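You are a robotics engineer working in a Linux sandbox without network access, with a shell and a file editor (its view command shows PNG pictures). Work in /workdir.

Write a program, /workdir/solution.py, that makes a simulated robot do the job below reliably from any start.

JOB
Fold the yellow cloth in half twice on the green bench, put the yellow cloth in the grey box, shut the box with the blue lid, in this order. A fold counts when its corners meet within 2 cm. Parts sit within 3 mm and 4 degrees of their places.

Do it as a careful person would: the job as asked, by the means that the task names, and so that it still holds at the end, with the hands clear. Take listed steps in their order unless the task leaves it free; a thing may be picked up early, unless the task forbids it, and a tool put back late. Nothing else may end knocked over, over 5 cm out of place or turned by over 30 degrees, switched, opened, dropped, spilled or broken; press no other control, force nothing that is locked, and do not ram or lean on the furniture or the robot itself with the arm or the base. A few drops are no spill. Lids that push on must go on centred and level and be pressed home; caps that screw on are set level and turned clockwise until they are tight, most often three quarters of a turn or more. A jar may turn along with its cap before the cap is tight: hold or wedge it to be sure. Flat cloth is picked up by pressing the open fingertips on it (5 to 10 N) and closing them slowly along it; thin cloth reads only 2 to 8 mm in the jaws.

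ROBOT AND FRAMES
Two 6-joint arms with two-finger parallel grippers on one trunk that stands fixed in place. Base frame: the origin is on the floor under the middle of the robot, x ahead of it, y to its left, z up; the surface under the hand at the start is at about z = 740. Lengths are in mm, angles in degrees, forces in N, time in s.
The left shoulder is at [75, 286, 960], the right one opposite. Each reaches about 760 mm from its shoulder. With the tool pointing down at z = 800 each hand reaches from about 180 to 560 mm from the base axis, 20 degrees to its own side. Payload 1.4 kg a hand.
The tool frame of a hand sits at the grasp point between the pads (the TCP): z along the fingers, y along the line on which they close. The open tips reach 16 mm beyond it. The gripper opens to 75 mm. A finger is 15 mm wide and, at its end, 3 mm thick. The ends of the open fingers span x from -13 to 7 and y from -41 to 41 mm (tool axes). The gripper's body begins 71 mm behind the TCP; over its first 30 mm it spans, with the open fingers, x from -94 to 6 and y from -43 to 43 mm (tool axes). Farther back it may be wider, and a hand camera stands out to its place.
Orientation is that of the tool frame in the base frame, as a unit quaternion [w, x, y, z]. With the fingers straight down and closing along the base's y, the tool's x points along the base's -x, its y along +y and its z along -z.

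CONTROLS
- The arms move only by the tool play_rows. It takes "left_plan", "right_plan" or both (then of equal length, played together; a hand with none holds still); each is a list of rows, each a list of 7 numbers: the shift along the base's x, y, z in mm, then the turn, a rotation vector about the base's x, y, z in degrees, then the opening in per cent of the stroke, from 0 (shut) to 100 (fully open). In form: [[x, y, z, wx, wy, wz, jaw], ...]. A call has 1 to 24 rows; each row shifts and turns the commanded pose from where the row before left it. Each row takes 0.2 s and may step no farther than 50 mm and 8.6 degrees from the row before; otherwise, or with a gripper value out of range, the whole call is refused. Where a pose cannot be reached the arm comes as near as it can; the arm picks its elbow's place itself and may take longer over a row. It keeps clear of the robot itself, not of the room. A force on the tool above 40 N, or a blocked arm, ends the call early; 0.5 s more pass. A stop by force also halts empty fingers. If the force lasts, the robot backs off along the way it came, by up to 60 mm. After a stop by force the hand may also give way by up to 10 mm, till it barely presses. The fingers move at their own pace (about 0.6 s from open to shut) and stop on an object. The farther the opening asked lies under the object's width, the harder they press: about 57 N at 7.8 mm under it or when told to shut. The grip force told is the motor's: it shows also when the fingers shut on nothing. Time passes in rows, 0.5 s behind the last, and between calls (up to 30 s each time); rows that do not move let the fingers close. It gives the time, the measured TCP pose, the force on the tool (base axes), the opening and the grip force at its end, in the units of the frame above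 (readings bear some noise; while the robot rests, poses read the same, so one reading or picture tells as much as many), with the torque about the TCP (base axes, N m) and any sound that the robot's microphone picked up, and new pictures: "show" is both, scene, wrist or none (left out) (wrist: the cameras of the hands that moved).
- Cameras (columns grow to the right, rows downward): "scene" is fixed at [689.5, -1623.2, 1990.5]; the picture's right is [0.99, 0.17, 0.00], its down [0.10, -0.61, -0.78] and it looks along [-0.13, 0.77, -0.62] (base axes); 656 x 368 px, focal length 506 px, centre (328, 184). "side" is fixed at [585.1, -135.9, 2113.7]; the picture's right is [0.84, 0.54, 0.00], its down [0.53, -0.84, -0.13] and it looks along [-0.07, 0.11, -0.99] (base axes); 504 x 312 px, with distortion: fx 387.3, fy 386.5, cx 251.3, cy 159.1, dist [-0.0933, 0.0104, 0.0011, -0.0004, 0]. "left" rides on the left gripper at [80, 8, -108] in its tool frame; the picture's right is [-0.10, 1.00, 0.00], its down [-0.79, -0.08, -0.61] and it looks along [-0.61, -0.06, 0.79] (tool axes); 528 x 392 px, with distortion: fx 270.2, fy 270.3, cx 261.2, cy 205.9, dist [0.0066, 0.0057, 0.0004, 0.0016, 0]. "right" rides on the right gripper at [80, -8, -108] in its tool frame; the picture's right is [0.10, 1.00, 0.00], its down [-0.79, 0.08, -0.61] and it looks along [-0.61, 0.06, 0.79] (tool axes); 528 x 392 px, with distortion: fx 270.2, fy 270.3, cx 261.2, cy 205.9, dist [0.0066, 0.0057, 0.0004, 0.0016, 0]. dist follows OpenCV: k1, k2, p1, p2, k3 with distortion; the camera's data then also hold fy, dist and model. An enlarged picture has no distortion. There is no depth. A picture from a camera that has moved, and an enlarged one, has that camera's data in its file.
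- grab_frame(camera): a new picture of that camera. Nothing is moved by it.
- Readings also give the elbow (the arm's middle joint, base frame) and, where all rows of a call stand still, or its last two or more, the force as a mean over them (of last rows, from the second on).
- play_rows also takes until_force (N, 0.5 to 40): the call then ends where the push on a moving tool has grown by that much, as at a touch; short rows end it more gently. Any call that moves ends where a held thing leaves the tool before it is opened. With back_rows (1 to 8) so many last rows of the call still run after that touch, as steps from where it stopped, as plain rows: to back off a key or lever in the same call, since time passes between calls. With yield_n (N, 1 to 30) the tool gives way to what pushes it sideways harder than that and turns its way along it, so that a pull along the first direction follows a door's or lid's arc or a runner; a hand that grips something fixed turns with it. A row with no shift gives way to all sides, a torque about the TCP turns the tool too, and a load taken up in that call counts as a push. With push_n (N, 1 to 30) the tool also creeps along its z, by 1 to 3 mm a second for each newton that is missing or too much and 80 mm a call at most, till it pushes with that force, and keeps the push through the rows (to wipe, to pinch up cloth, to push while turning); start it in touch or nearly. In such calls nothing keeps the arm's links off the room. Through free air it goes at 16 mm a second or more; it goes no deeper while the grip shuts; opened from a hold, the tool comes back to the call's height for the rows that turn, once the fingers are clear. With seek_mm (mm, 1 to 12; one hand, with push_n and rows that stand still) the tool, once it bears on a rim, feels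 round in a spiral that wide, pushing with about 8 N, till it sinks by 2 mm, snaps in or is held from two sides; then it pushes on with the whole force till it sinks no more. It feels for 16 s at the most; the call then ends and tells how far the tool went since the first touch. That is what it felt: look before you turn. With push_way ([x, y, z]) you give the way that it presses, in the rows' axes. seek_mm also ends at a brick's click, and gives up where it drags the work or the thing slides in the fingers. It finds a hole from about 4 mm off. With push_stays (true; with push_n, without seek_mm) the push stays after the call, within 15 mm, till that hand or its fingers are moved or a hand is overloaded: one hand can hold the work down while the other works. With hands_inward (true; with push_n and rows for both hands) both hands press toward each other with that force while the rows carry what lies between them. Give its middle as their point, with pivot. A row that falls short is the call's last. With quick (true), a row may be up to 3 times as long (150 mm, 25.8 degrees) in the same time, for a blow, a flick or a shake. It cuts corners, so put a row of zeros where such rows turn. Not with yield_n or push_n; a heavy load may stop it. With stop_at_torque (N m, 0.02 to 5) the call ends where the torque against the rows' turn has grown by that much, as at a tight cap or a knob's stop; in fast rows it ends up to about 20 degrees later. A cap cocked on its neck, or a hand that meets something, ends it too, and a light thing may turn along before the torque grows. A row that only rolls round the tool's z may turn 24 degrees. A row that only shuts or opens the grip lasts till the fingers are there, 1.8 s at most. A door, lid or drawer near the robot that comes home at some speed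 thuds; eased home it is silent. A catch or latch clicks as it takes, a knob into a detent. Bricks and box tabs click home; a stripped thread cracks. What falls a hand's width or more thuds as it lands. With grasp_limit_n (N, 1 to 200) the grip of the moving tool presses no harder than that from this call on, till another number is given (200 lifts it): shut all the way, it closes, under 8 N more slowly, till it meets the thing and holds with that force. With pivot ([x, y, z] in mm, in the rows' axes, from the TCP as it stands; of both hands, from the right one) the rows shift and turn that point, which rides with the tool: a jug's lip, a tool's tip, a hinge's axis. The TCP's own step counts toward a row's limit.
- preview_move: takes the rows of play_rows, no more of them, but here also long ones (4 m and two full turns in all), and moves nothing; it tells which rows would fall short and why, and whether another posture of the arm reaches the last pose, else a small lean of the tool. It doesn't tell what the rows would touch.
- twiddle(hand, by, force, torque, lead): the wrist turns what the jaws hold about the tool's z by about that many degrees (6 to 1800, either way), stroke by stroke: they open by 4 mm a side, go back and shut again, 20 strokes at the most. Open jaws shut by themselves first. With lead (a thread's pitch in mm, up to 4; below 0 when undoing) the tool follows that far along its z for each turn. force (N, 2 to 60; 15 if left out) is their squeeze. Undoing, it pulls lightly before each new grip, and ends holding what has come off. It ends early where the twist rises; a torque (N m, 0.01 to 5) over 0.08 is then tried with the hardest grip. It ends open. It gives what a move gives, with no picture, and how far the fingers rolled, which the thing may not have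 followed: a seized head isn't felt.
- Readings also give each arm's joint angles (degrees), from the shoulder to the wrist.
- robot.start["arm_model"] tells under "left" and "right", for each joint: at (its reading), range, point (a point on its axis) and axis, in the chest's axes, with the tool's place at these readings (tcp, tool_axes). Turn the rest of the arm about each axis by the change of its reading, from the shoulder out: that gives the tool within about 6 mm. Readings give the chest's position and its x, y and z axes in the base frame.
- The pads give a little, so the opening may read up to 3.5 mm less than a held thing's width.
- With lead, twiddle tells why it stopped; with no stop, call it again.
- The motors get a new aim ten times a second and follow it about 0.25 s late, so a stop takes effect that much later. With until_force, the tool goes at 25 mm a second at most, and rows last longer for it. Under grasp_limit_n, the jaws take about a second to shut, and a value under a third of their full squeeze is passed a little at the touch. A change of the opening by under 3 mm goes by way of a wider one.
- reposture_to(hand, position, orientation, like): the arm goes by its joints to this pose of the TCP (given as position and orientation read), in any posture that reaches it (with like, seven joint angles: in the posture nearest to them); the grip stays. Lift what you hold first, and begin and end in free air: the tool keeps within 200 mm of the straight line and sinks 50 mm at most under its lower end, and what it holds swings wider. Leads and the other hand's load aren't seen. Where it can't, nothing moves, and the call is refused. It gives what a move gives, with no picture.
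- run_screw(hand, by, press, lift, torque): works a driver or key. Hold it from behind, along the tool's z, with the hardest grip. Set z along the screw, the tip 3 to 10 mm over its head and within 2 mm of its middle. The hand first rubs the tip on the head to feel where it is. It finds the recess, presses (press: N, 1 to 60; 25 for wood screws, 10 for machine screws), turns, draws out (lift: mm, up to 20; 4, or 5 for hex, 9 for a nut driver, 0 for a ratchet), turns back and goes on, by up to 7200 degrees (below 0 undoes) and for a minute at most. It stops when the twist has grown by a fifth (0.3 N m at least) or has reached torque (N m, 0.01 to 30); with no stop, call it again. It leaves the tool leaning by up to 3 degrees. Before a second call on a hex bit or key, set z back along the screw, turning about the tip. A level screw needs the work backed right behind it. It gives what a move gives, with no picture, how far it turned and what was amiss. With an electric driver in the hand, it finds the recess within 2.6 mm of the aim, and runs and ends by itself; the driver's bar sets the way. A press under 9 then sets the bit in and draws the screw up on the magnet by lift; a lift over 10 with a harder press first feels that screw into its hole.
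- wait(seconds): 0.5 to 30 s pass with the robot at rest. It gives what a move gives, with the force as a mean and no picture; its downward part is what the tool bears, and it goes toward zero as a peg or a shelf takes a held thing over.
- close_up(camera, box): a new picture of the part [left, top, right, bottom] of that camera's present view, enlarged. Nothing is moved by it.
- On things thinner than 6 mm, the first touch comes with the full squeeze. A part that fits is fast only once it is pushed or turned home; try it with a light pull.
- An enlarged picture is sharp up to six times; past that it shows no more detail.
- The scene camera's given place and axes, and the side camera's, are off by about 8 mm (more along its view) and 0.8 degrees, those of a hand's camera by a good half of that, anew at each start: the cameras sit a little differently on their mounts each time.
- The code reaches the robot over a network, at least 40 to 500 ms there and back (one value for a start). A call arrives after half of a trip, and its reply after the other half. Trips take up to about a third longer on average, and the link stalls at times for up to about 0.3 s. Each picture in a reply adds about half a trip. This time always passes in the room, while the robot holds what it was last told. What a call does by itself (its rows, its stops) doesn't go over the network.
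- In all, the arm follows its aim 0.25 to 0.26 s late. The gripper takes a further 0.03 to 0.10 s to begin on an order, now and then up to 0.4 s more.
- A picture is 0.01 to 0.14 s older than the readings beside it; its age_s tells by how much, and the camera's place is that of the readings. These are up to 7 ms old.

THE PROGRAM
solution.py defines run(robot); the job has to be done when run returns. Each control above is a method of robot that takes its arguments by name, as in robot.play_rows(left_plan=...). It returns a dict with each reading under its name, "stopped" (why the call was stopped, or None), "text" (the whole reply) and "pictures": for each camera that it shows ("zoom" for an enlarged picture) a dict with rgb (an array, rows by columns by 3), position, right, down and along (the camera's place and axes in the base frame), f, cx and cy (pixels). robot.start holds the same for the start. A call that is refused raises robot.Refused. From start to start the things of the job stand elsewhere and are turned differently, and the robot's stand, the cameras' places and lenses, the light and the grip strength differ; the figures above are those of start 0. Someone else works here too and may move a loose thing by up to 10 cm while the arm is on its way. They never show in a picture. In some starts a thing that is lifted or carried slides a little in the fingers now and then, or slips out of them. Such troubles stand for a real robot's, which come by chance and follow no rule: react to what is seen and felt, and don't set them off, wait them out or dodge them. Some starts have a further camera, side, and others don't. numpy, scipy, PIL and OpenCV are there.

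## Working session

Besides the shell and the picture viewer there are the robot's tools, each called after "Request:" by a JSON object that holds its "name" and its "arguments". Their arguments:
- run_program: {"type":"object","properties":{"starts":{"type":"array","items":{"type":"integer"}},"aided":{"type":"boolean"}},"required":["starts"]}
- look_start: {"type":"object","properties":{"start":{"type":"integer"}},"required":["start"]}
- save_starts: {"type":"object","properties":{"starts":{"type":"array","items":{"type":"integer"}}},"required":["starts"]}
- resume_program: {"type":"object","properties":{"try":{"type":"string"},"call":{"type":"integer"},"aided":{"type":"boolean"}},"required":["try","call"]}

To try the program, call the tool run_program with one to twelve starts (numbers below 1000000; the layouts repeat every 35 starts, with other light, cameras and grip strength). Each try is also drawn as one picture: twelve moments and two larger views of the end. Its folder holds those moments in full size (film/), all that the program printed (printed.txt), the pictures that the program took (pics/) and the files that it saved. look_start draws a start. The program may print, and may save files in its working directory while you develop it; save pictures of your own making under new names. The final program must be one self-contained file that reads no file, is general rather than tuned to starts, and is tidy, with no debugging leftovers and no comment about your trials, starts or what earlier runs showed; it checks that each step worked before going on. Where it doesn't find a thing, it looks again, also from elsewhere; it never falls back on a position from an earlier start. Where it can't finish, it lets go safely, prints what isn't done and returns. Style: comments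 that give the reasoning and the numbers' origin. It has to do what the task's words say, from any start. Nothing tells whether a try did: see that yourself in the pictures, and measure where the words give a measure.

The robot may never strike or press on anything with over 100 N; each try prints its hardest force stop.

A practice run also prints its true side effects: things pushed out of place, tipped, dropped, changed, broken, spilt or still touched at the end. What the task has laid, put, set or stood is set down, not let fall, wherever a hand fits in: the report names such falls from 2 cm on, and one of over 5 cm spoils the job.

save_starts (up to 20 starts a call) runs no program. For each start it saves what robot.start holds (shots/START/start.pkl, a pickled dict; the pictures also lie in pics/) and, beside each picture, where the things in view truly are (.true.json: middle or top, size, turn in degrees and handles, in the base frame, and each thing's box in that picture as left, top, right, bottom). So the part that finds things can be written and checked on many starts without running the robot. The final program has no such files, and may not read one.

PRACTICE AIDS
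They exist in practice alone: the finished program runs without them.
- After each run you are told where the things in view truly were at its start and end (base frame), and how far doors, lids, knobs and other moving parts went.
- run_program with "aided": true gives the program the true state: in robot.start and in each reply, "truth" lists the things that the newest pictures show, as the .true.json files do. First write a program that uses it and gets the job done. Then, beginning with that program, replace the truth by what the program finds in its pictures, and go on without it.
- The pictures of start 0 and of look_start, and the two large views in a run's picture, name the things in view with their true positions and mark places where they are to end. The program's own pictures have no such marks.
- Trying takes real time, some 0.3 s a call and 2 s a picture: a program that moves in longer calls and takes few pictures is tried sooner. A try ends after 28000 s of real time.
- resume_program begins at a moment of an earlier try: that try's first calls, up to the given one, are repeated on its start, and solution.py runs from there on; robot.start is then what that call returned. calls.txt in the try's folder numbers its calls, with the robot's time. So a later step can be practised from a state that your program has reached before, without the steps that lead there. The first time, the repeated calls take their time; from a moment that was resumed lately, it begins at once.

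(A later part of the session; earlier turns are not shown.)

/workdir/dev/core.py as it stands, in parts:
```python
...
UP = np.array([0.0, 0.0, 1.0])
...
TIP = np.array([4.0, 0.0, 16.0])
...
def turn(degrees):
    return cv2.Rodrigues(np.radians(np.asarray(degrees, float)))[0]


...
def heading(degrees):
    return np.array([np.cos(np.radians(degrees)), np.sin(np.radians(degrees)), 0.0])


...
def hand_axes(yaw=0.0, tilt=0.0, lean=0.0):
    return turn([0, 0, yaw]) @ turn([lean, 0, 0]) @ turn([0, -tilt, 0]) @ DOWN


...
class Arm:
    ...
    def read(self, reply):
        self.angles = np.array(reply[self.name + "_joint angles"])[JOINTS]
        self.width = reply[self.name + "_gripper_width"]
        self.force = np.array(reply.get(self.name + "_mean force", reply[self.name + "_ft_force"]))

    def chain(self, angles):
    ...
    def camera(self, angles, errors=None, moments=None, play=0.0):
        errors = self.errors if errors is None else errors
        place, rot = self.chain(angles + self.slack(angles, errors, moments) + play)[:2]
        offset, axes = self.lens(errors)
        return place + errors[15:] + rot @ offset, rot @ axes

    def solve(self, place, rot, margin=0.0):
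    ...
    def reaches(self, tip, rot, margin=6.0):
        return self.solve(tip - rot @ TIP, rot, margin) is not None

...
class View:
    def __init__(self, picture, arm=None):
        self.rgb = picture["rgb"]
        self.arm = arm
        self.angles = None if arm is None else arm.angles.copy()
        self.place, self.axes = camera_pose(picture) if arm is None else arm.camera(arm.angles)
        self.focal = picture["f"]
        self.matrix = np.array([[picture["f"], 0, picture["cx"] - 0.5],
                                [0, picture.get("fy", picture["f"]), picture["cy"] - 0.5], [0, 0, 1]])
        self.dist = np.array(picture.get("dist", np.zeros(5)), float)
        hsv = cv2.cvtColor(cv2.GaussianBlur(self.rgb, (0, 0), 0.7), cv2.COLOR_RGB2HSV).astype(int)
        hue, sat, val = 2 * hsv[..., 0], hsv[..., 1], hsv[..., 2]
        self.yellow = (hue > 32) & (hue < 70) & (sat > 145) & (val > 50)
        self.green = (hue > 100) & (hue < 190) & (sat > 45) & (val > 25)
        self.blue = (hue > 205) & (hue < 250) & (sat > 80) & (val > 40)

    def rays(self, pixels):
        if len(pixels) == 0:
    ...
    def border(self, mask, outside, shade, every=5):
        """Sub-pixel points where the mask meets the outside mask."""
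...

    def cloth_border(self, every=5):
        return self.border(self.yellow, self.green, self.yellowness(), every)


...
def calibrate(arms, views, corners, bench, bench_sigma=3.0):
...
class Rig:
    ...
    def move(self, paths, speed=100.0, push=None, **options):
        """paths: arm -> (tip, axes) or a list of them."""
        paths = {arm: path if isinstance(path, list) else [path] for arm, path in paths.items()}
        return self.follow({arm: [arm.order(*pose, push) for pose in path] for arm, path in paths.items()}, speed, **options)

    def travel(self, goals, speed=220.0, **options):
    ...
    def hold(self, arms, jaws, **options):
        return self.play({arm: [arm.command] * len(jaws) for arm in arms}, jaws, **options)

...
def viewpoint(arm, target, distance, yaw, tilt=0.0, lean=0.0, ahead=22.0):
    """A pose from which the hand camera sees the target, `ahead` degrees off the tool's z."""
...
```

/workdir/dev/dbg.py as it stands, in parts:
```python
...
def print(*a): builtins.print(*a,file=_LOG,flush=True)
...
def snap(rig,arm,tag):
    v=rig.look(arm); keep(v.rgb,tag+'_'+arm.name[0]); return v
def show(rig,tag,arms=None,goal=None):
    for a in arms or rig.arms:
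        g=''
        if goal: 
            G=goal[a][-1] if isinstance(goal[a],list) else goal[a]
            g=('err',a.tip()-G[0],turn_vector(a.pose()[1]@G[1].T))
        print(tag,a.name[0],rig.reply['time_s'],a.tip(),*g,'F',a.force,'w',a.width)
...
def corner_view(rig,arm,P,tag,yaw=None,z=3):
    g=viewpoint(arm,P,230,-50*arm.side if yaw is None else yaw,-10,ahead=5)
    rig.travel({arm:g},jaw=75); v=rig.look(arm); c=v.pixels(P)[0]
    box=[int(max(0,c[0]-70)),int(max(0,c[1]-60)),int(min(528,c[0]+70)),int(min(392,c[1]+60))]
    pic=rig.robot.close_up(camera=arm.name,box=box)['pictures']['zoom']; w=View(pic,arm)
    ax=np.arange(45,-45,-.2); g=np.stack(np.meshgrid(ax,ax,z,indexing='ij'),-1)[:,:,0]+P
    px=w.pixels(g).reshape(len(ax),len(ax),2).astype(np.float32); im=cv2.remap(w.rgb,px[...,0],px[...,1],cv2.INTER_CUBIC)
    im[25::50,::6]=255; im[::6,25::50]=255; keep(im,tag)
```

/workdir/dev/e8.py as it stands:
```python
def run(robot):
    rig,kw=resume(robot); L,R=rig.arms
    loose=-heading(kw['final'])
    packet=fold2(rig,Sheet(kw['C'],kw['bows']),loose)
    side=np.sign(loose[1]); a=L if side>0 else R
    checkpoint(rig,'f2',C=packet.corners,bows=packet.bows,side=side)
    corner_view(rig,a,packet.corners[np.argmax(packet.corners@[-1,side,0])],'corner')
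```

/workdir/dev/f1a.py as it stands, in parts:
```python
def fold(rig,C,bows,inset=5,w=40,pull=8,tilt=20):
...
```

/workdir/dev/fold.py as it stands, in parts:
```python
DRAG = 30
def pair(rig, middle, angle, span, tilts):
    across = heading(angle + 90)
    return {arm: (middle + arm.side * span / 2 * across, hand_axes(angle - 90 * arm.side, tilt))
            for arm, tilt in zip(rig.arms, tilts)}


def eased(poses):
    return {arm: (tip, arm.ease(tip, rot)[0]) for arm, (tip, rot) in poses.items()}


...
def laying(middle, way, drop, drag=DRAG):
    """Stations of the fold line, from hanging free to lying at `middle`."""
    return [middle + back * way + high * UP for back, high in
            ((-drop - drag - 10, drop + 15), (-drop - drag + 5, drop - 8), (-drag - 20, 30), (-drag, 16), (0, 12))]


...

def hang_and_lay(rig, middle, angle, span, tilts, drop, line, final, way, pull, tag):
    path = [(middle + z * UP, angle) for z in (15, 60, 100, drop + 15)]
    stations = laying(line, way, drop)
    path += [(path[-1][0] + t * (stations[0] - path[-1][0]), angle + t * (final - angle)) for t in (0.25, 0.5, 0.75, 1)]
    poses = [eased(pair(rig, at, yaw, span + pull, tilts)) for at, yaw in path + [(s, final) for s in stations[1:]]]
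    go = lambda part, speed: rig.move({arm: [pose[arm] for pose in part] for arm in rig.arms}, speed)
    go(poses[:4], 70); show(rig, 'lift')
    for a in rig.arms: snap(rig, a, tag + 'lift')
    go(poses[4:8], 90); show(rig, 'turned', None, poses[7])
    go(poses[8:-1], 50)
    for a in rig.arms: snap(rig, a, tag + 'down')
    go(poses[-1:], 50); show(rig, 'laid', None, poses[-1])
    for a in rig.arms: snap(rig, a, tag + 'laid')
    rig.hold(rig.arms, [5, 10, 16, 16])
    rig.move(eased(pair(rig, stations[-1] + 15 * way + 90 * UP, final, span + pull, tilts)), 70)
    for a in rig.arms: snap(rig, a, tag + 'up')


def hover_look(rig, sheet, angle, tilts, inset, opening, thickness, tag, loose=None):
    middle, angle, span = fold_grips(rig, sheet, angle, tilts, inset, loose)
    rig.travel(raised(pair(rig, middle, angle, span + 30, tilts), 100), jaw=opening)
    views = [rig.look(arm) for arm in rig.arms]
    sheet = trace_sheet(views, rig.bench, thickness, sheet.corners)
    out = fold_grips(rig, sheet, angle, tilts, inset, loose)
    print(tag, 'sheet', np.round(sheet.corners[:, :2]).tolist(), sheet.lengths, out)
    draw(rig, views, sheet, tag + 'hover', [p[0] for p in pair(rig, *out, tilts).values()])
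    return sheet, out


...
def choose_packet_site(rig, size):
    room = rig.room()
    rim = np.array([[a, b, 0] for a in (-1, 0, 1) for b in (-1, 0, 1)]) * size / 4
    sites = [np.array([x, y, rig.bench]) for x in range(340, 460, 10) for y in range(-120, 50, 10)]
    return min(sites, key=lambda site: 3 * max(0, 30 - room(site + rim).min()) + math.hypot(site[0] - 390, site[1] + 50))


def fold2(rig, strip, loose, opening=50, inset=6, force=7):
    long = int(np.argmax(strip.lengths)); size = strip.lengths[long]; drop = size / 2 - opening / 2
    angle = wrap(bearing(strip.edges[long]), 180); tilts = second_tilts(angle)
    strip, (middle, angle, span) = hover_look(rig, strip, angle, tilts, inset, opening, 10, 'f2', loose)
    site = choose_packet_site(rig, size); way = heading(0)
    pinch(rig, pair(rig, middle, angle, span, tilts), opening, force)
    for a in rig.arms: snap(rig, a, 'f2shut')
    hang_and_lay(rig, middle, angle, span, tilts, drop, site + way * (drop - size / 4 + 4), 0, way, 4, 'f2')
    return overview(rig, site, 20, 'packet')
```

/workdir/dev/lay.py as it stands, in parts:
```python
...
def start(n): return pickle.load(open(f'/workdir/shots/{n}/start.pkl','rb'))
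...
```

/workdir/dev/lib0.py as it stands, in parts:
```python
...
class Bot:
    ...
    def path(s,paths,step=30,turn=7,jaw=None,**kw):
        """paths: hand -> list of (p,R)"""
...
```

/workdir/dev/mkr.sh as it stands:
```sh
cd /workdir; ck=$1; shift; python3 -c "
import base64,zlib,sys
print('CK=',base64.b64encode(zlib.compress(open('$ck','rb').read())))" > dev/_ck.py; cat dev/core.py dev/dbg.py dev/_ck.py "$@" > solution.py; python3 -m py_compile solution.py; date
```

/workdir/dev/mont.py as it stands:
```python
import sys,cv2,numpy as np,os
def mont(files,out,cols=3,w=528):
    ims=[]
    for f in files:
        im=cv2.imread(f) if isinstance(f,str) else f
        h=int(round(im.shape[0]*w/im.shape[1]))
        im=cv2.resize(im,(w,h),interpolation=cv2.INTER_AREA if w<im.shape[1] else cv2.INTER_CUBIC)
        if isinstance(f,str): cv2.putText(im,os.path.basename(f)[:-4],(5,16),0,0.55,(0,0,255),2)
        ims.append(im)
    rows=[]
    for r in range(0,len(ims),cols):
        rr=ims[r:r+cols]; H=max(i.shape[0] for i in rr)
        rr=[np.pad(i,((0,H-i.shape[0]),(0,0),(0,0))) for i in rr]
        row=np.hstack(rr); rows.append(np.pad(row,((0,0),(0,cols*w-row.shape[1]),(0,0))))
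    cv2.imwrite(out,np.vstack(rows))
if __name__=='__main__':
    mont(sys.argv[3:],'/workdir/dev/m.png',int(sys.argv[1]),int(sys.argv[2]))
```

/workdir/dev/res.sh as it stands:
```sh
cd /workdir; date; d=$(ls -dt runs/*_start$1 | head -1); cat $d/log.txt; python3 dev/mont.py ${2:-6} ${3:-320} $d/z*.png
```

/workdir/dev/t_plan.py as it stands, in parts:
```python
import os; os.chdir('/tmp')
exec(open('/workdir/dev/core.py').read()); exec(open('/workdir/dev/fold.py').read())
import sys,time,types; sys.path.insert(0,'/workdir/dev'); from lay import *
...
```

```bash
cd /workdir; bash dev/res.sh 1 5 380
```

```text
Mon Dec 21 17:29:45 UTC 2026
f2 sheet [[261.0, -88.0], [351.0, -190.0], [572.0, 12.0], [480.0, 118.0]] [135.7 299.5 139.9 300.6] (array([415.4, -33.5, 740.6]), np.float64(43.208061077865736), np.float64(134.25054147601912))
low l 65.8 [369.8  16.8 748.4] err [0.4 1.4 0.8] [ 0.2 -0.   0.4] F [0.4 1.4 0. ] w 50.2
low r 65.8 [463.6 -84.2 751.6] err [ 2.3 -1.8  4. ] [ 0.1 -0.6  0.1] F [0.1 0.7 1.2] w 49.7
settle l 66.8 [369.5  15.  747.2] err [ 0.  -0.4 -0.4] [ 0.  0. -0.] F [-2.6  2.5  1.8] w 50.2
settle r 66.8 [460.3 -82.9 746.1] err [-1.  -0.4 -1.5] [-0.1 -0.   0.2] F [-1.2 -1.1  0.7] w 49.7
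settle r 67.9 [461.1 -80.5 746.9] err [-0.3  1.9 -0.7] [ 0.2  0.  -0.1] F [ 4.7  0.5 -2. ] w 49.7
settle r 68.9 [461.7 -83.  746.5] err [ 0.3 -0.5 -1.1] [ 0.2  0.1 -0.4] F [-0.4 -0.2  0.6] w 49.7
press l 71.0 [369.8  15.6 742.2] err [0.3 0.2 1.6] [-0.2  0.2 -0.1] F [-0.2  0.   8.4] w 50.2
press r 71.0 [461.5 -83.4 740.6] err [ 0.2 -0.9 -0. ] [ 0.1  0.1 -0.2] F [-0.9 -0.5  6.9] w 49.7
stopped stopped in row 5 (right hand): the held thing left the tool; the commanded pose is now the measured one []
press l 75.6 [370.7  13.3 741.7] err [ 1.3 -2.1  1.1] [-0.5 -0.4 -0.3] F [-1.1  1.2 11.1] w 3.9
press r 75.6 [461.3 -83.  741. ] err [-0.1 -0.6  0.4] [-0.2  0.3 -0.3] F [-1.  -0.5  8.1] w 6.0
shut l 76.9 [370.1  13.1 742. ] err [ 0.7 -2.3  1.4] [-0.4 -0.4 -0.3] F [-0.3  0.8 10. ] w 3.9
shut r 76.9 [461.3 -83.  741. ] err [-0.1 -0.6  0.4] [-0.2  0.3 -0.3] F [-1.  -0.6  7.8] w 6.0
lift l 82.4 [366.1  16.8 880. ] F [ 0.5  0.2 -0.3] w 3.9
lift r 82.4 [458.1 -81.2 879.6] F [-4.6 -1.8 -0.5] w 2.1
turned l 85.9 [275.2  18.8 881.6] err [-1.5 -0.3 -2.8] [ 0.6 -0.4  0.5] F [ 1.2 -2.1 -0.2] w 3.9
turned r 85.9 [ 279.8 -115.   884. ] err [ 3.1  4.2 -0.4] [ 1.1 -0.   0.9] F [4.1 3.3 0.4] w 2.1
laid l 92.9 [440.4  19.3 751.1] err [-5.9  0.2 -0.5] [ 0.7 -0.3 -0.1] F [-3.1  1.2  0.2] w 3.9
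laid r 92.9 [ 445.7 -115.9  753.1] err [-0.7  3.2  1.4] [ 0.1 -0.4  0.7] F [-2.1  0.3  0.5] w 2.1
packet sheet [[310.0, -135.0], [463.0, -111.0], [458.0, 22.0], [307.0, 14.0]] [155.6 133.3 151.9 148.2]
CHECKPOINT f2 call 72
stopped None ['left hand out of reach, approached as far as the arm can: row 3 (row 3: the arm would meet the other arm; short by 12.0 mm and 1.0 degrees)']
```

View /workdir/dev/m.png

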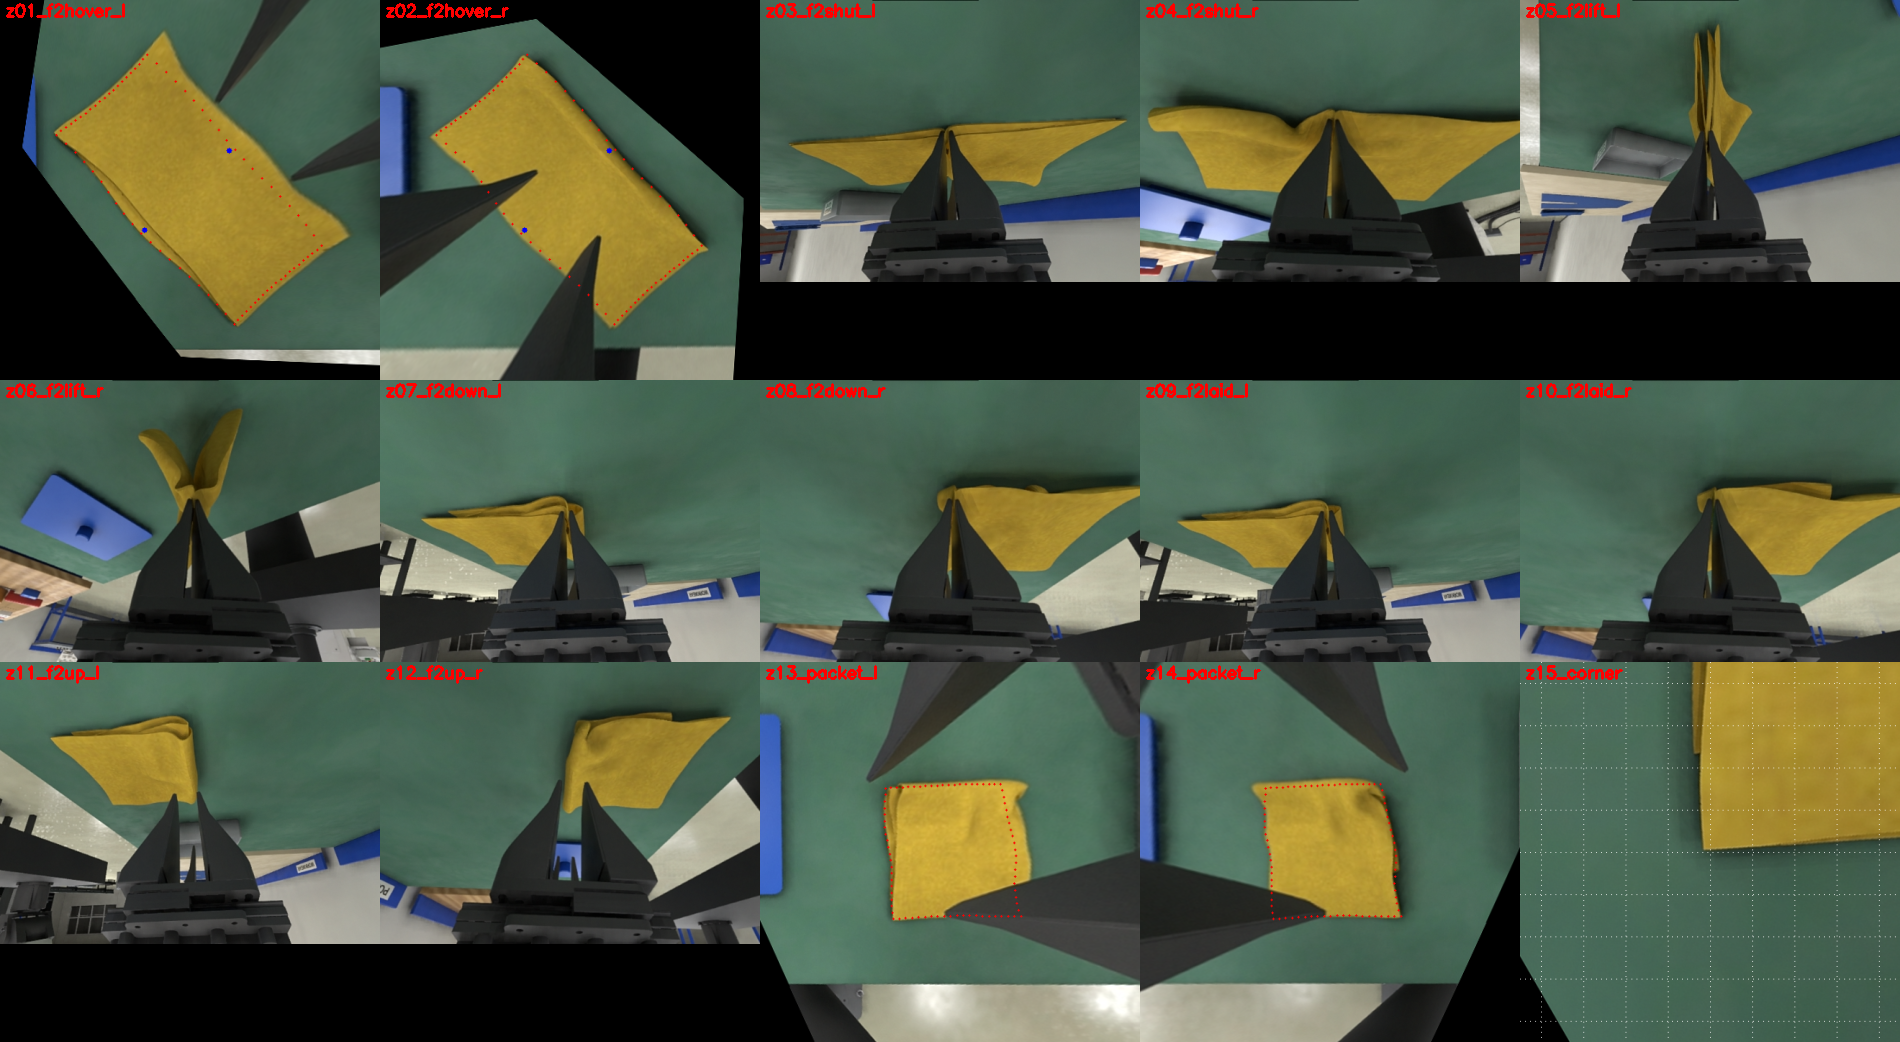

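```bash
cd /workdir; cat > dev/t_reach.py <<'EOF'
exec(open('/workdir/dev/core.py').read())
import sys; sys.path.insert(0,'/workdir/dev'); from lay import *
np.set_printoptions(precision=0,suppress=True,linewidth=200)
s=start(1); L=Arm('left',s); R=Arm('right',s)
for tilt in (10,20,30):
  for lean in (0,20,35,50,65):
    rot=turn([0,-lean,0])@hand_axes(-90,tilt); out=[]
    for z in (760,880):
      for y in (20,70,120):
        xs=[x for x in range(200,760,10) if L.reaches(np.array([x,y,z*1.]),rot,4)]
        out.append(f'{min(xs)}-{max(xs)}' if xs else '   -   ')
    tip=np.array([380,70,760.]); q=L.solve(tip-rot@TIP,rot)
    print(tilt,lean,out,q, None if q is None else L.chain(q)[2][3:5].ravel())
EOF
python3 dev/t_reach.py
```

```text
10 0 ['200-500', '200-530', '200-550', '200-470', '200-500', '200-520'] [ 38.  39.  99.  36.  82. -52.] [ 374.   59. 1021.  411.   30.  952.]
10 20 ['200-590', '200-620', '200-640', '200-560', '200-590', '200-620'] [ 44.  30. 120.   8.  96. -49.] [ 296.   73. 1005.  342.   29.  951.]
10 35 ['200-660', '200-680', '200-710', '200-640', '200-670', '200-690'] [ 49.  30. 132. -13. 108. -49.] [247.  84. 977. 294.  29. 935.]
10 50 ['200-710', '200-730', '200-750', '200-700', '200-730', '200-750'] [ 54.  36. 140. -38. 121. -53.] [207.  95. 935. 253.  31. 907.]
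10 65 ['200-740', '200-750', '200-750', '200-750', '200-750', '200-750'] [ 59.  49. 143. -68. 132. -61.] [178. 107. 881. 221.  35. 872.]
20 0 ['200-530', '200-550', '200-570', '200-500', '200-520', '200-540'] [ 34.  35. 107.  27.  73. -55.] [ 368.   95. 1020.  412.   66.  955.]
20 20 ['200-620', '200-640', '200-660', '200-590', '200-610', '200-630'] [ 40.  26. 128.  -2.  87. -53.] [ 289.  109. 1002.  343.   65.  955.]
20 35 ['200-680', '200-700', '200-720', '200-660', '200-680', '200-700'] [ 45.  27. 140. -26.  98. -54.] [239. 120. 971. 294.  65. 939.]
20 50 ['200-730', '200-750', '200-750', '200-720', '200-740', '200-750'] [ 50.  35. 148. -53. 110. -58.] [200. 131. 928. 252.  68. 911.]
20 65 ['200-750', '200-750', '200-750', '200-750', '200-750', '200-750'] [ 55.  52. 150. -84. 120. -66.] [172. 141. 873. 220.  72. 874.]
30 0 ['200-550', '200-570', '200-580', '200-520', '200-540', '200-550'] [ 29.  32. 114.  18.  64. -57.] [ 362.  129. 1013.  413.  101.  953.]
30 20 ['200-640', '200-660', '220-670', '200-610', '200-630', '200-640'] [ 35.  25. 134. -12.  76. -56.] [285. 143. 993. 345. 101. 952.]
30 35 ['200-700', '200-710', '290-730', '200-680', '200-700', '200-710'] [ 40.  26. 146. -37.  86. -58.] [236. 153. 962. 297. 101. 937.]
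30 50 ['200-740', '200-750', '340-750', '200-740', '200-750', '200-750'] [ 45.  37. 153. -67.  97. -63.] [197. 163. 918. 256. 104. 910.]
30 65 ['200-750', '460-750', '490-750', '200-750', '200-750', '370-750'] None None
```

```bash
cd /workdir; python3 - <<'EOF'
f=open('dev/fold.py').read()
f=f.replace('''def pair(rig, middle, angle, span, tilts):
    across = heading(angle + 90)
    return {arm: (middle + arm.side * span / 2 * across, hand_axes(angle - 90 * arm.side, tilt))''','''def pair(rig, middle, angle, span, tilts, lean=0.0):
    across = heading(angle + 90)
    return {arm: (middle + arm.side * span / 2 * across, turn(-lean * across) @ hand_axes(angle - 90 * arm.side, tilt))''')
old=f[f.index("def hang_and_lay"):f.index("def hover_look")]
new='''def hang_and_lay(rig, middle, angle, span, tilts, drop, line, final, way, pull, tag, lean=0.0):
    path = [(middle + z * UP, angle, tilts, 0) for z in (15, 60, 100, drop + 15)]
    stations = laying(line, way, drop)
    last = np.full(2, np.mean(tilts))
    path += [(path[-1][0] + t * (stations[0] - path[-1][0]), angle + t * (final - angle), tilts + t * (last - tilts), t * lean / 2) for t in (0.25, 0.5, 0.75, 1)]
    path += [(at, final, last, share * lean) for at, share in zip(stations[1:], (0.6, 1, 1, 1))]
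    poses = [eased(pair(rig, at, yaw, span + pull, t, l)) for at, yaw, t, l in path]
    go = lambda part, speed: rig.move({arm: [pose[arm] for pose in part] for arm in rig.arms}, speed)
    go(poses[:4], 70); show(rig, 'lift')
    for a in rig.arms: snap(rig, a, tag + 'lift')
    go(poses[4:8], 90); show(rig, 'turned', None, poses[7])
    go(poses[8:], 50); show(rig, 'laid', None, poses[-1])
    for a in rig.arms: snap(rig, a, tag + 'laid')
    rig.hold(rig.arms, [5, 10, 16, 16])
    back = {arm: [(tip - 40 * rot[:, 2], rot)] for arm, (tip, rot) in poses[-1].items()}
    for arm, pose in eased(pair(rig, stations[-1] + (15 + lean / 2) * way + 100 * UP, final, span + 40, last, lean / 2)).items():
        back[arm].append(pose)
    rig.move(back, 70)
    for a in rig.arms: snap(rig, a, tag + 'up')


'''
f=f.replace(old,new)
f=f.replace("site = choose_packet_site(rig, size); way = heading(0)","site = choose_packet_site(rig, size); way = heading(180)")
f=f.replace("0, way, 4, 'f2')","0, way, 4, 'f2', lean)")
f=f.replace("inset=6, force=7):","inset=6, force=7, lean=50):")
f=f.replace("for x in range(340, 460, 10) for y","for x in range(340, 500, 10) for y").replace("site[0] - 390","site[0] - 440")
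f=f.replace("(-drag, 16), (0, 12))","(-drag, 20), (0, 16))")
open('dev/fold.py','w').write(f)
d=open('dev/dbg.py').read()
d=d.replace('''    g=viewpoint(arm,P,230,-50*arm.side if yaw is None else yaw,-10,ahead=5)
    rig.travel({arm:g},jaw=75);''','''    g=viewpoint(arm,P,230,-50*arm.side if yaw is None else yaw,-10,ahead=5)
    o=[a for a in rig.arms if a is not arm][0]
    rig.travel({arm:g,o:(np.array([330,o.side*330,950.]),hand_axes())},jaw=75);''')
open('dev/dbg.py','w').write(d)
e=open('dev/e8.py').read()
e=e.replace("[-1,side,0]","[1,side,0]")
open('dev/e8.py','w').write(e)
EOF
bash dev/mkr.sh runs/012_start1/f1.ck dev/fold.py dev/e8.py
```

```text
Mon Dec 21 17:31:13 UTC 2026
```

Request:
{"name": "resume_program", "arguments": {"try": "012_start1", "call": 40, "aided": true}}

```text
start 1: the program ran to its end; ended at 114 s after 32 calls; force stops 0; side effects: none; picture: runs/016_start1/film.png
truly, at the start (base frame, mm): yellow cloth middle [479.0, -72.0, 741.0]; green bench top [599.0, -50.0, 740.0], turned -90.0 degrees; box top [450.0, -370.0, 744.0], turned -90.0 degrees; blue lid middle [436.0, 246.0, 758.0], turned 1.0 degrees; grey box middle [450.0, -370.0, 762.0], turned -90.0 degrees
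truly, at the end (base frame, mm): yellow cloth middle [438.0, -55.0, 744.0]; green bench top [599.0, -50.0, 740.0], turned -90.0 degrees; box top [450.0, -370.0, 744.0], turned -90.0 degrees; blue lid middle [436.0, 246.0, 758.0], turned 1.0 degrees; grey box middle [450.0, -370.0, 762.0], turned -90.0 degrees
```

```bash
cd /workdir; bash dev/res.sh 1 5 380
```

```text
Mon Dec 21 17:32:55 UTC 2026
f2 sheet [[261.0, -88.0], [352.0, -191.0], [575.0, 12.0], [480.0, 118.0]] [137.9 300.9 142.6 300.8] (array([416.8, -33.9, 740.6]), np.float64(43.22416159880695), np.float64(136.7594721896794))
low l 66.1 [370.7  16.8 748.2] err [0.7 0.9 0.6] [0.2 0.3 0.3] F [-0.2  1.8  0. ] w 50.2
low r 66.1 [464.9 -86.3 750.9] err [ 1.2 -2.6  3.3] [ 0.  -0.4 -0. ] F [-0.5  0.   0.9] w 49.7
settle l 67.1 [371.2  14.5 748.3] err [ 1.2 -1.5  0.7] [-0.3 -0.3  0. ] F [ 0.4 -0.7  0.8] w 50.2
settle r 67.1 [463.  -83.7 746.5] err [-0.6  0.  -1.1] [-0.1 -0.2  0.1] F [-0.2 -0.7  0.1] w 49.7
settle l 68.2 [369.8  16.  747.6] err [-0.2  0.1 -0. ] [ 0.1  0.  -0.1] F [-0.5  0.7  0. ] w 50.2
settle r 68.2 [463.  -82.9 746.3] err [-0.6  0.8 -1.3] [-0.1  0.3 -0. ] F [-4.3 -3.4 -0.5] w 49.7
settle r 69.2 [463.1 -84.  744.6] err [-0.6 -0.3 -3. ] [ 0.1  0.3 -0. ] F [ 1.1  0.4 -0.4] w 49.7
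press l 71.3 [369.   16.7 741.9] err [-1.   0.8  1.3] [ 0.3  0.2 -0.1] F [-0.7  0.7  9.2] w 50.2
press r 71.3 [463.4 -82.9 740.6] err [-0.2  0.8 -0. ] [ 0.3  0.  -0. ] F [ 0.1 -0.3  7.8] w 49.7
stopped stopped in row 8 (left hand): the held thing left the tool; the commanded pose is now the measured one []
press l 77.2 [370.1  13.2 742.5] err [ 0.1 -2.8  1.9] [-0.3 -0.6 -0.4] F [-0.2  0.9  7.7] w 3.2
press r 77.2 [465.2 -81.4 741. ] err [1.6 2.3 0.4] [ 0.3 -0.3 -0. ] F [-0.2  0.5  7.9] w 3.7
shut l 78.4 [370.3  13.9 741.8] err [ 0.3 -2.   1.2] [-0.2 -0.5 -0.3] F [-0.  -0.1  8.2] w 3.2
shut r 78.4 [465.2 -81.4 741. ] err [1.6 2.3 0.4] [ 0.3 -0.3 -0. ] F [ 0.  -0.2  7.3] w 3.7
lift l 83.3 [367.3  19.5 880.1] F [ 0.4 -1.5  0.4] w 3.1
lift r 83.3 [461.5 -83.1 879.9] F [5.  2.9 0.3] w 3.5
turned l 86.9 [545.7  22.1 882.6] err [-7.6  1.7 -1.8] [ 1.  -0.1  0.8] F [-2.2  0.7 -0.7] w 3.1
turned r 86.9 [ 551.6 -118.2  880.5] err [-1.8  2.1 -3.9] [0.  0.4 0.5] F [3.9 2.  0.6] w 3.5
laid l 92.4 [381.3  20.  752.8] err [-2.3 -0.3 -2.8] [0.2 0.2 0.4] F [-0.4 -0.3  0.2] w 2.9
laid r 92.4 [ 383.9 -115.7  755.7] err [0.3 4.6 0.1] [0.6 0.2 0.5] F [-0.2  0.7  1.1] w 3.4
packet sheet [[365.0, -119.0], [507.0, -141.0], [514.0, 15.0], [368.0, 20.0]] [143.7 155.7 145.3 139.2]
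CHECKPOINT f2 call 69
```

View /workdir/dev/m.png

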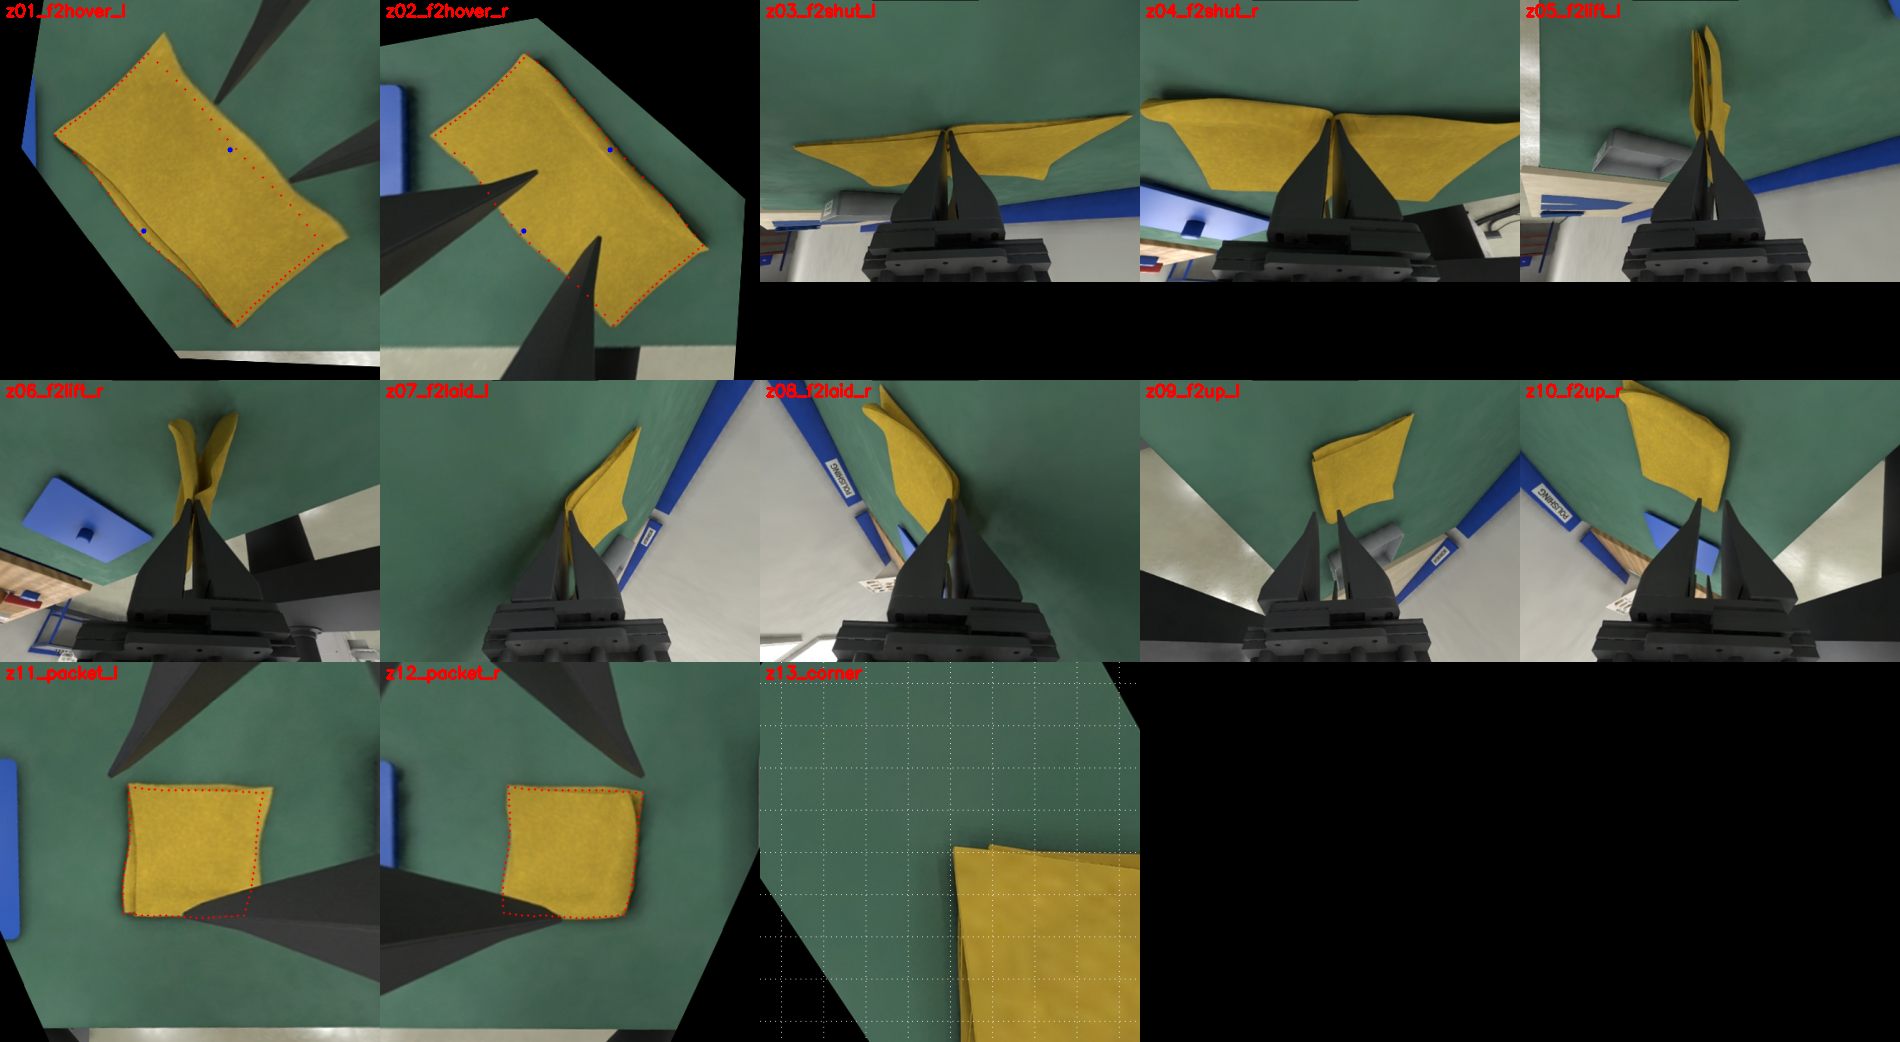

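```bash
cd /workdir; cat dev/t_cal.py | head -40; python3 dev/mont.py 2 900 runs/013_start1/z06_f2lift_r.png runs/014_start1/z02_hover_l.png runs/014_start1/z01_hover_r.png runs/014_start1/z15_end_r.png
```

```text
import sys,pickle,time; sys.path.insert(0,'/workdir/dev')
from core import *
import core
np.set_printoptions(precision=2,suppress=True,linewidth=200)
A=[]
for i in range(1):
    s=pickle.load(open(f'shots/{i}/start.pkl','rb'))
    for h in ['left','right']:
        a=Arm(h,s); v=View(s['pictures'][h],a)
        dark=~(v.green|v.yellow|v.blue)
        for sg,p in finger_apexes(v).items():
            local=(APEX*[1,sg,1]-a.mount[0])@a.mount[1]; r=v.rays([p])[0]
            A.append([a.side,sg,*((r[:2]-local[:2]/local[2])*270)])
A=np.array(A)
for s in (1,-1):
    for sg in (1,-1):
        m=(A[:,0]==s)&(A[:,1]==sg); print(s,sg,m.sum(),A[m,2:].mean(0) if m.any() else '',A[m,2:].std(0) if m.any() else '')
for d in ['runs/004_start1','runs/004_start12']:
    recs=pickle.load(open(d+'/recs.pkl','rb')); st=recs[0]
    C0=np.array([t for t in st['truth'] if t['name']=='yellow cloth'][0]['corners'])
    arms=[Arm(h,st) for h in ['left','right']]; views=[]
    for r in recs:
        for a in arms:
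            a.read(r); views.append(View(r['pictures'][a.name],a))
    for a in arms:
        M=[]
        for r in recs:
            a.read(r); p,R_=a.pose(); M.append(R_.T@(r['pictures'][a.name]['position']-p))
        print('mount',M[0],np.mean(M[1:],0),np.std(M[1:],0))
    t=time.time()
    x,own,edges,bl=calibrate(arms,views,C0+[10,10,0],740,0.1)
    print('chi',sum(np.sum(np.log1p((f(x[i])/2)**2)*4) for f,i in edges),sum(np.sum((x[i[-6:]]/PLAY)**2) for f,i in edges))
    print(time.time()-t,'corners',(x[:8].reshape(4,2)-C0[:,:2]).ravel(),'bench',x[8])
    for a in arms: print(x[own[a]])
    print('edge',np.array([np.median(np.abs(f(x[i])))*.7 for f,i in edges if len(f(x[i]))]).max(),'apex',len(bl),np.abs([f(x[i])*.7 for f,i in bl]).max())
    P=np.array([x[i[-6:]] for f,i in edges]); print('play',P[0::2].std(0),P[1::2].std(0))
    for a in arms:
        a.errors=x[own[a]]; D=[]
        for r in recs:
            a.read(r); D.append(a.pose()[0]-r[a.name+'_position'])
```

View /workdir/dev/m.png

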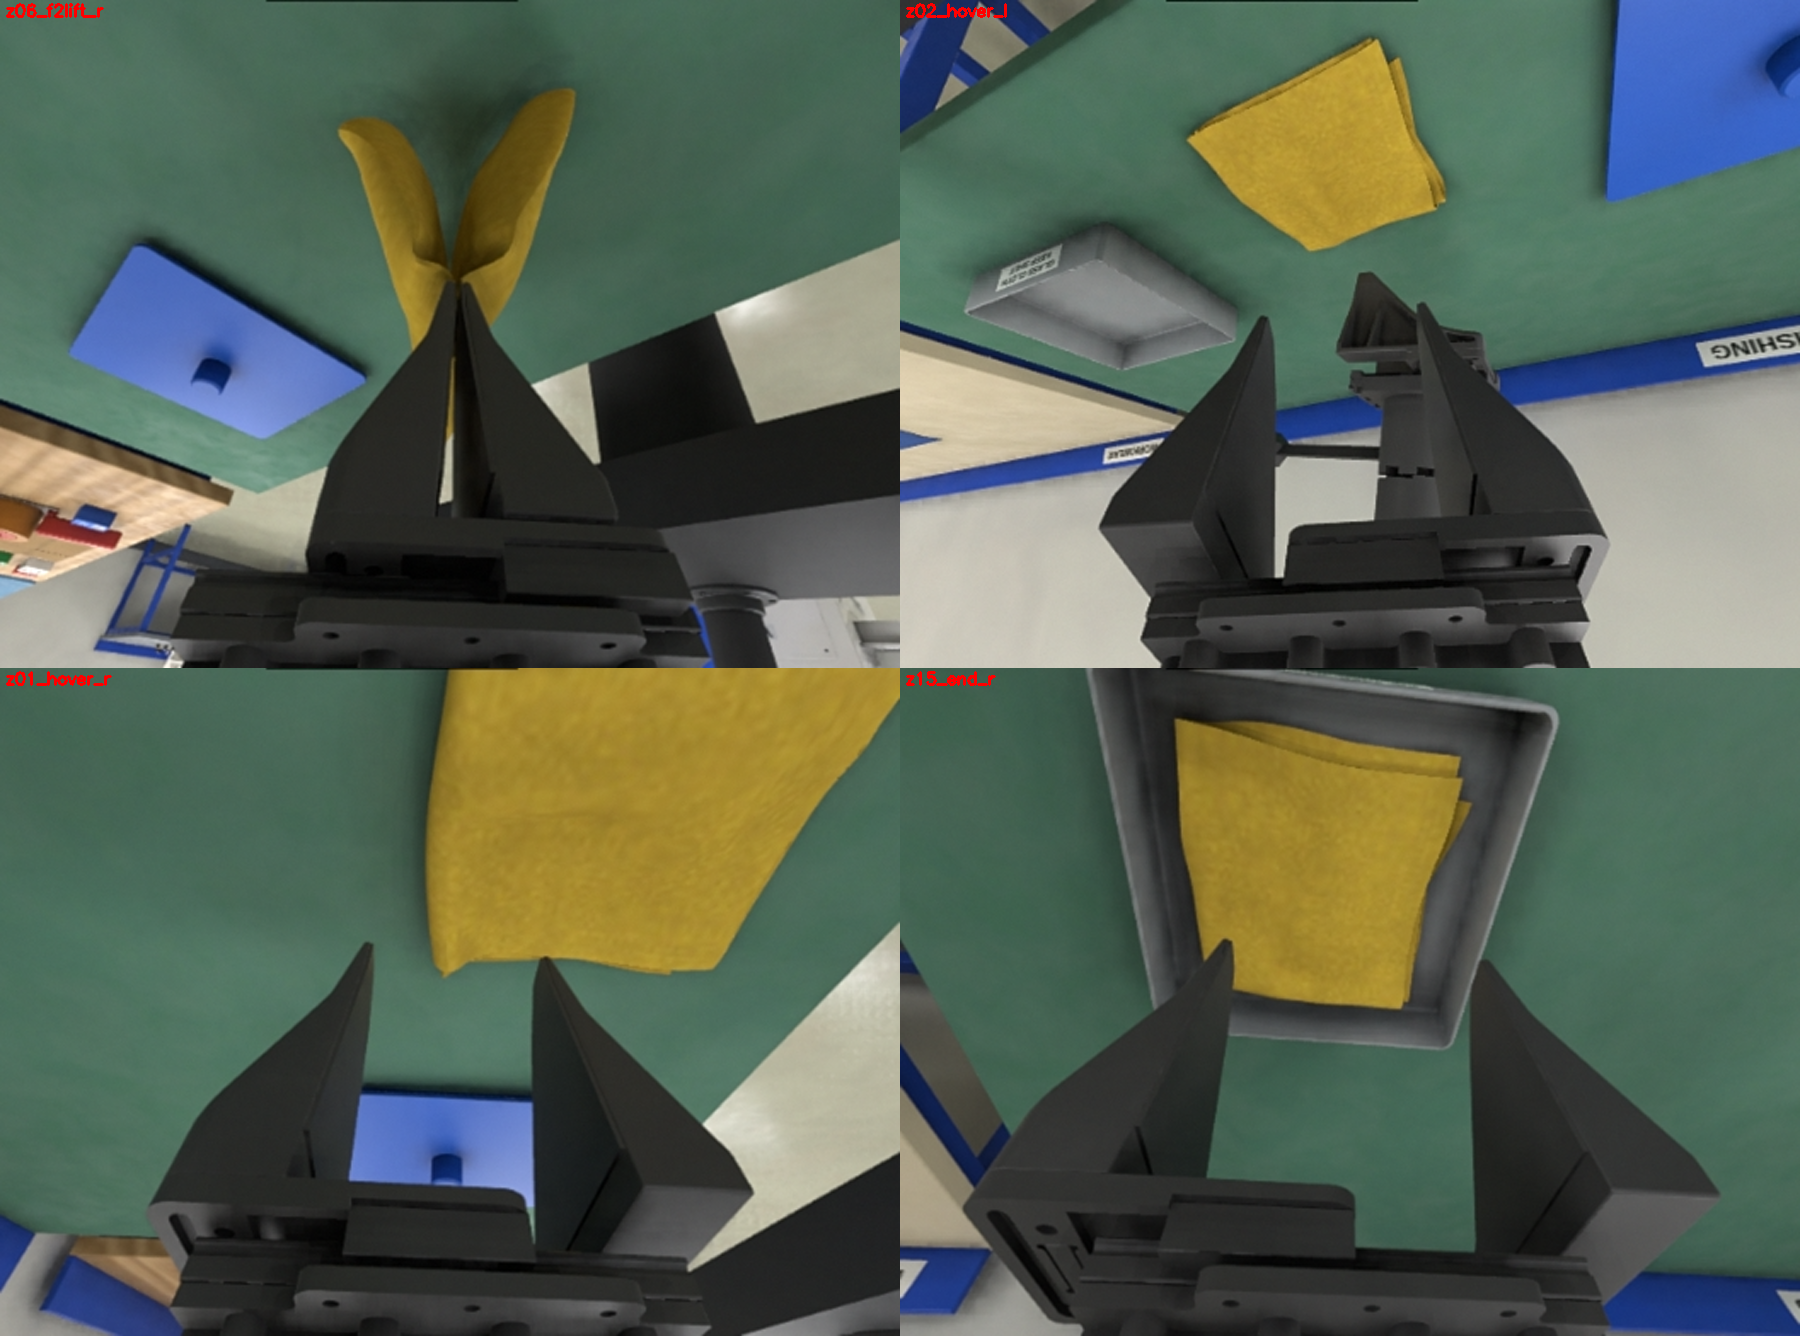

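```bash
cd /workdir; python3 - <<'EOF'
s=open('dev/core.py').read()
s=s.replace('''        self.blue = (hue > 205) & (hue < 250) & (sat > 80) & (val > 40)
''','''        self.blue = (hue > 205) & (hue < 250) & (sat > 80) & (val > 40)
        self.grey = (sat < 60) & (val > 55) & ~self.green
''')
s=s.replace('''    def cloth_border(self''','''    def rim(self, mask, every=3):
        rgb = self.rgb.astype(np.float32)
        return self.border(mask, self.green, rgb @ np.float32([0.5, -1.0, 0.5]), every)

    def cloth_border(self''')
open('dev/core.py','w').write(s)
EOF
cat > dev/t_sq.py <<'EOF'
exec(open('/workdir/dev/core.py').read())
import pickle,sys
from scipy.optimize import least_squares
np.set_printoptions(precision=2,suppress=True,linewidth=200)
def sdf(p,half,r):
    q=np.abs(p)-(half-r)[...,None]
    return np.linalg.norm(np.maximum(q,0),axis=-1)+np.minimum(q.max(-1),0)-r
for d in ['runs/004_start1','runs/004_start12']:
    recs=pickle.load(open(d+'/recs.pkl','rb')); st=recs[0]
    T={t['name']:t for t in st['truth']}; C0=np.array(T['yellow cloth']['corners'])
    arms=[Arm(h,st) for h in ['left','right']]; views=[]
    for r in recs:
        for a in arms:
            a.read(r); views.append(View(r['pictures'][a.name],a))
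    o=calibrate(arms,views,C0,740,0.1)
    for v in views: v.place,v.axes=v.arm.camera(v.angles)
    for name,mk,x0 in (('blue lid','blue',[102,102,6,748,752]),('grey box','grey',[100,100,8,740,785])):
        t=T[name]; data=[]
        def miss(x,v,rays,off=(0,0)):
            z=np.linspace(x[6],x[7],9); half=np.linspace(x[3],x[4],9)
            dist=(z[None]-v.place[2])/rays[:,2:]
            p=(v.place+rays[:,None]*dist[...,None]-[x[0]+off[0],x[1]+off[1],0])@turn([0,0,x[2]])
            return sdf(p[...,:2],half[None],x[5]).min(1)
        x=np.r_[t['centre'][:2],t['yaw'],x0]
        for v in views:
            rays=v.rays(v.rim(getattr(v,mk)))@v.axes.T; rays=rays[rays[:,2]<-.45]
            if len(rays)==0: continue
            rays=rays[np.abs(miss(x,v,rays))<7]
            if len(rays)>60: data.append((v,rays))
        f=lambda x:np.concatenate([miss(x,v,r,x[8+2*i:10+2*i]) for i,(v,r) in enumerate(data)]+[x[8:]/1.5])
        s=least_squares(f,np.r_[x,np.zeros(2*len(data))],loss='cauchy',f_scale=.5)
        print(d,name,len(data),t['centre'],t['yaw'],s.x[:8],np.median(np.abs(s.fun)),s.x[8:].reshape(-1,2).std(0))
EOF
python3 dev/t_sq.py
```

```text
runs/004_start1 blue lid 24 [436.0, 246.0, 758.0] 1.0 [438.58 244.78   0.84 102.23 102.24   9.56 745.48 749.04] 0.1371774201271876 [1.36 2.15]
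runs/004_start1 grey box 21 [450.0, -370.0, 762.0] -90.0 [ 448.79 -369.51  -90.1    98.39   99.17    9.15  747.06  786.79] 0.23682740787640633 [1.02 2.19]
runs/004_start12 blue lid 22 [472.0, 371.0, 758.0] 111.0 [473.02 372.14 110.75 103.11 101.56  10.43 746.91 749.18] 0.1559599739456523 [1.58 1.51]
runs/004_start12 grey box 21 [450.0, -320.0, 762.0] -90.0 [ 448.87 -319.52  -90.11   99.1   100.03    8.6   742.34  784.43] 0.25415529843043494 [0.96 1.27]
```

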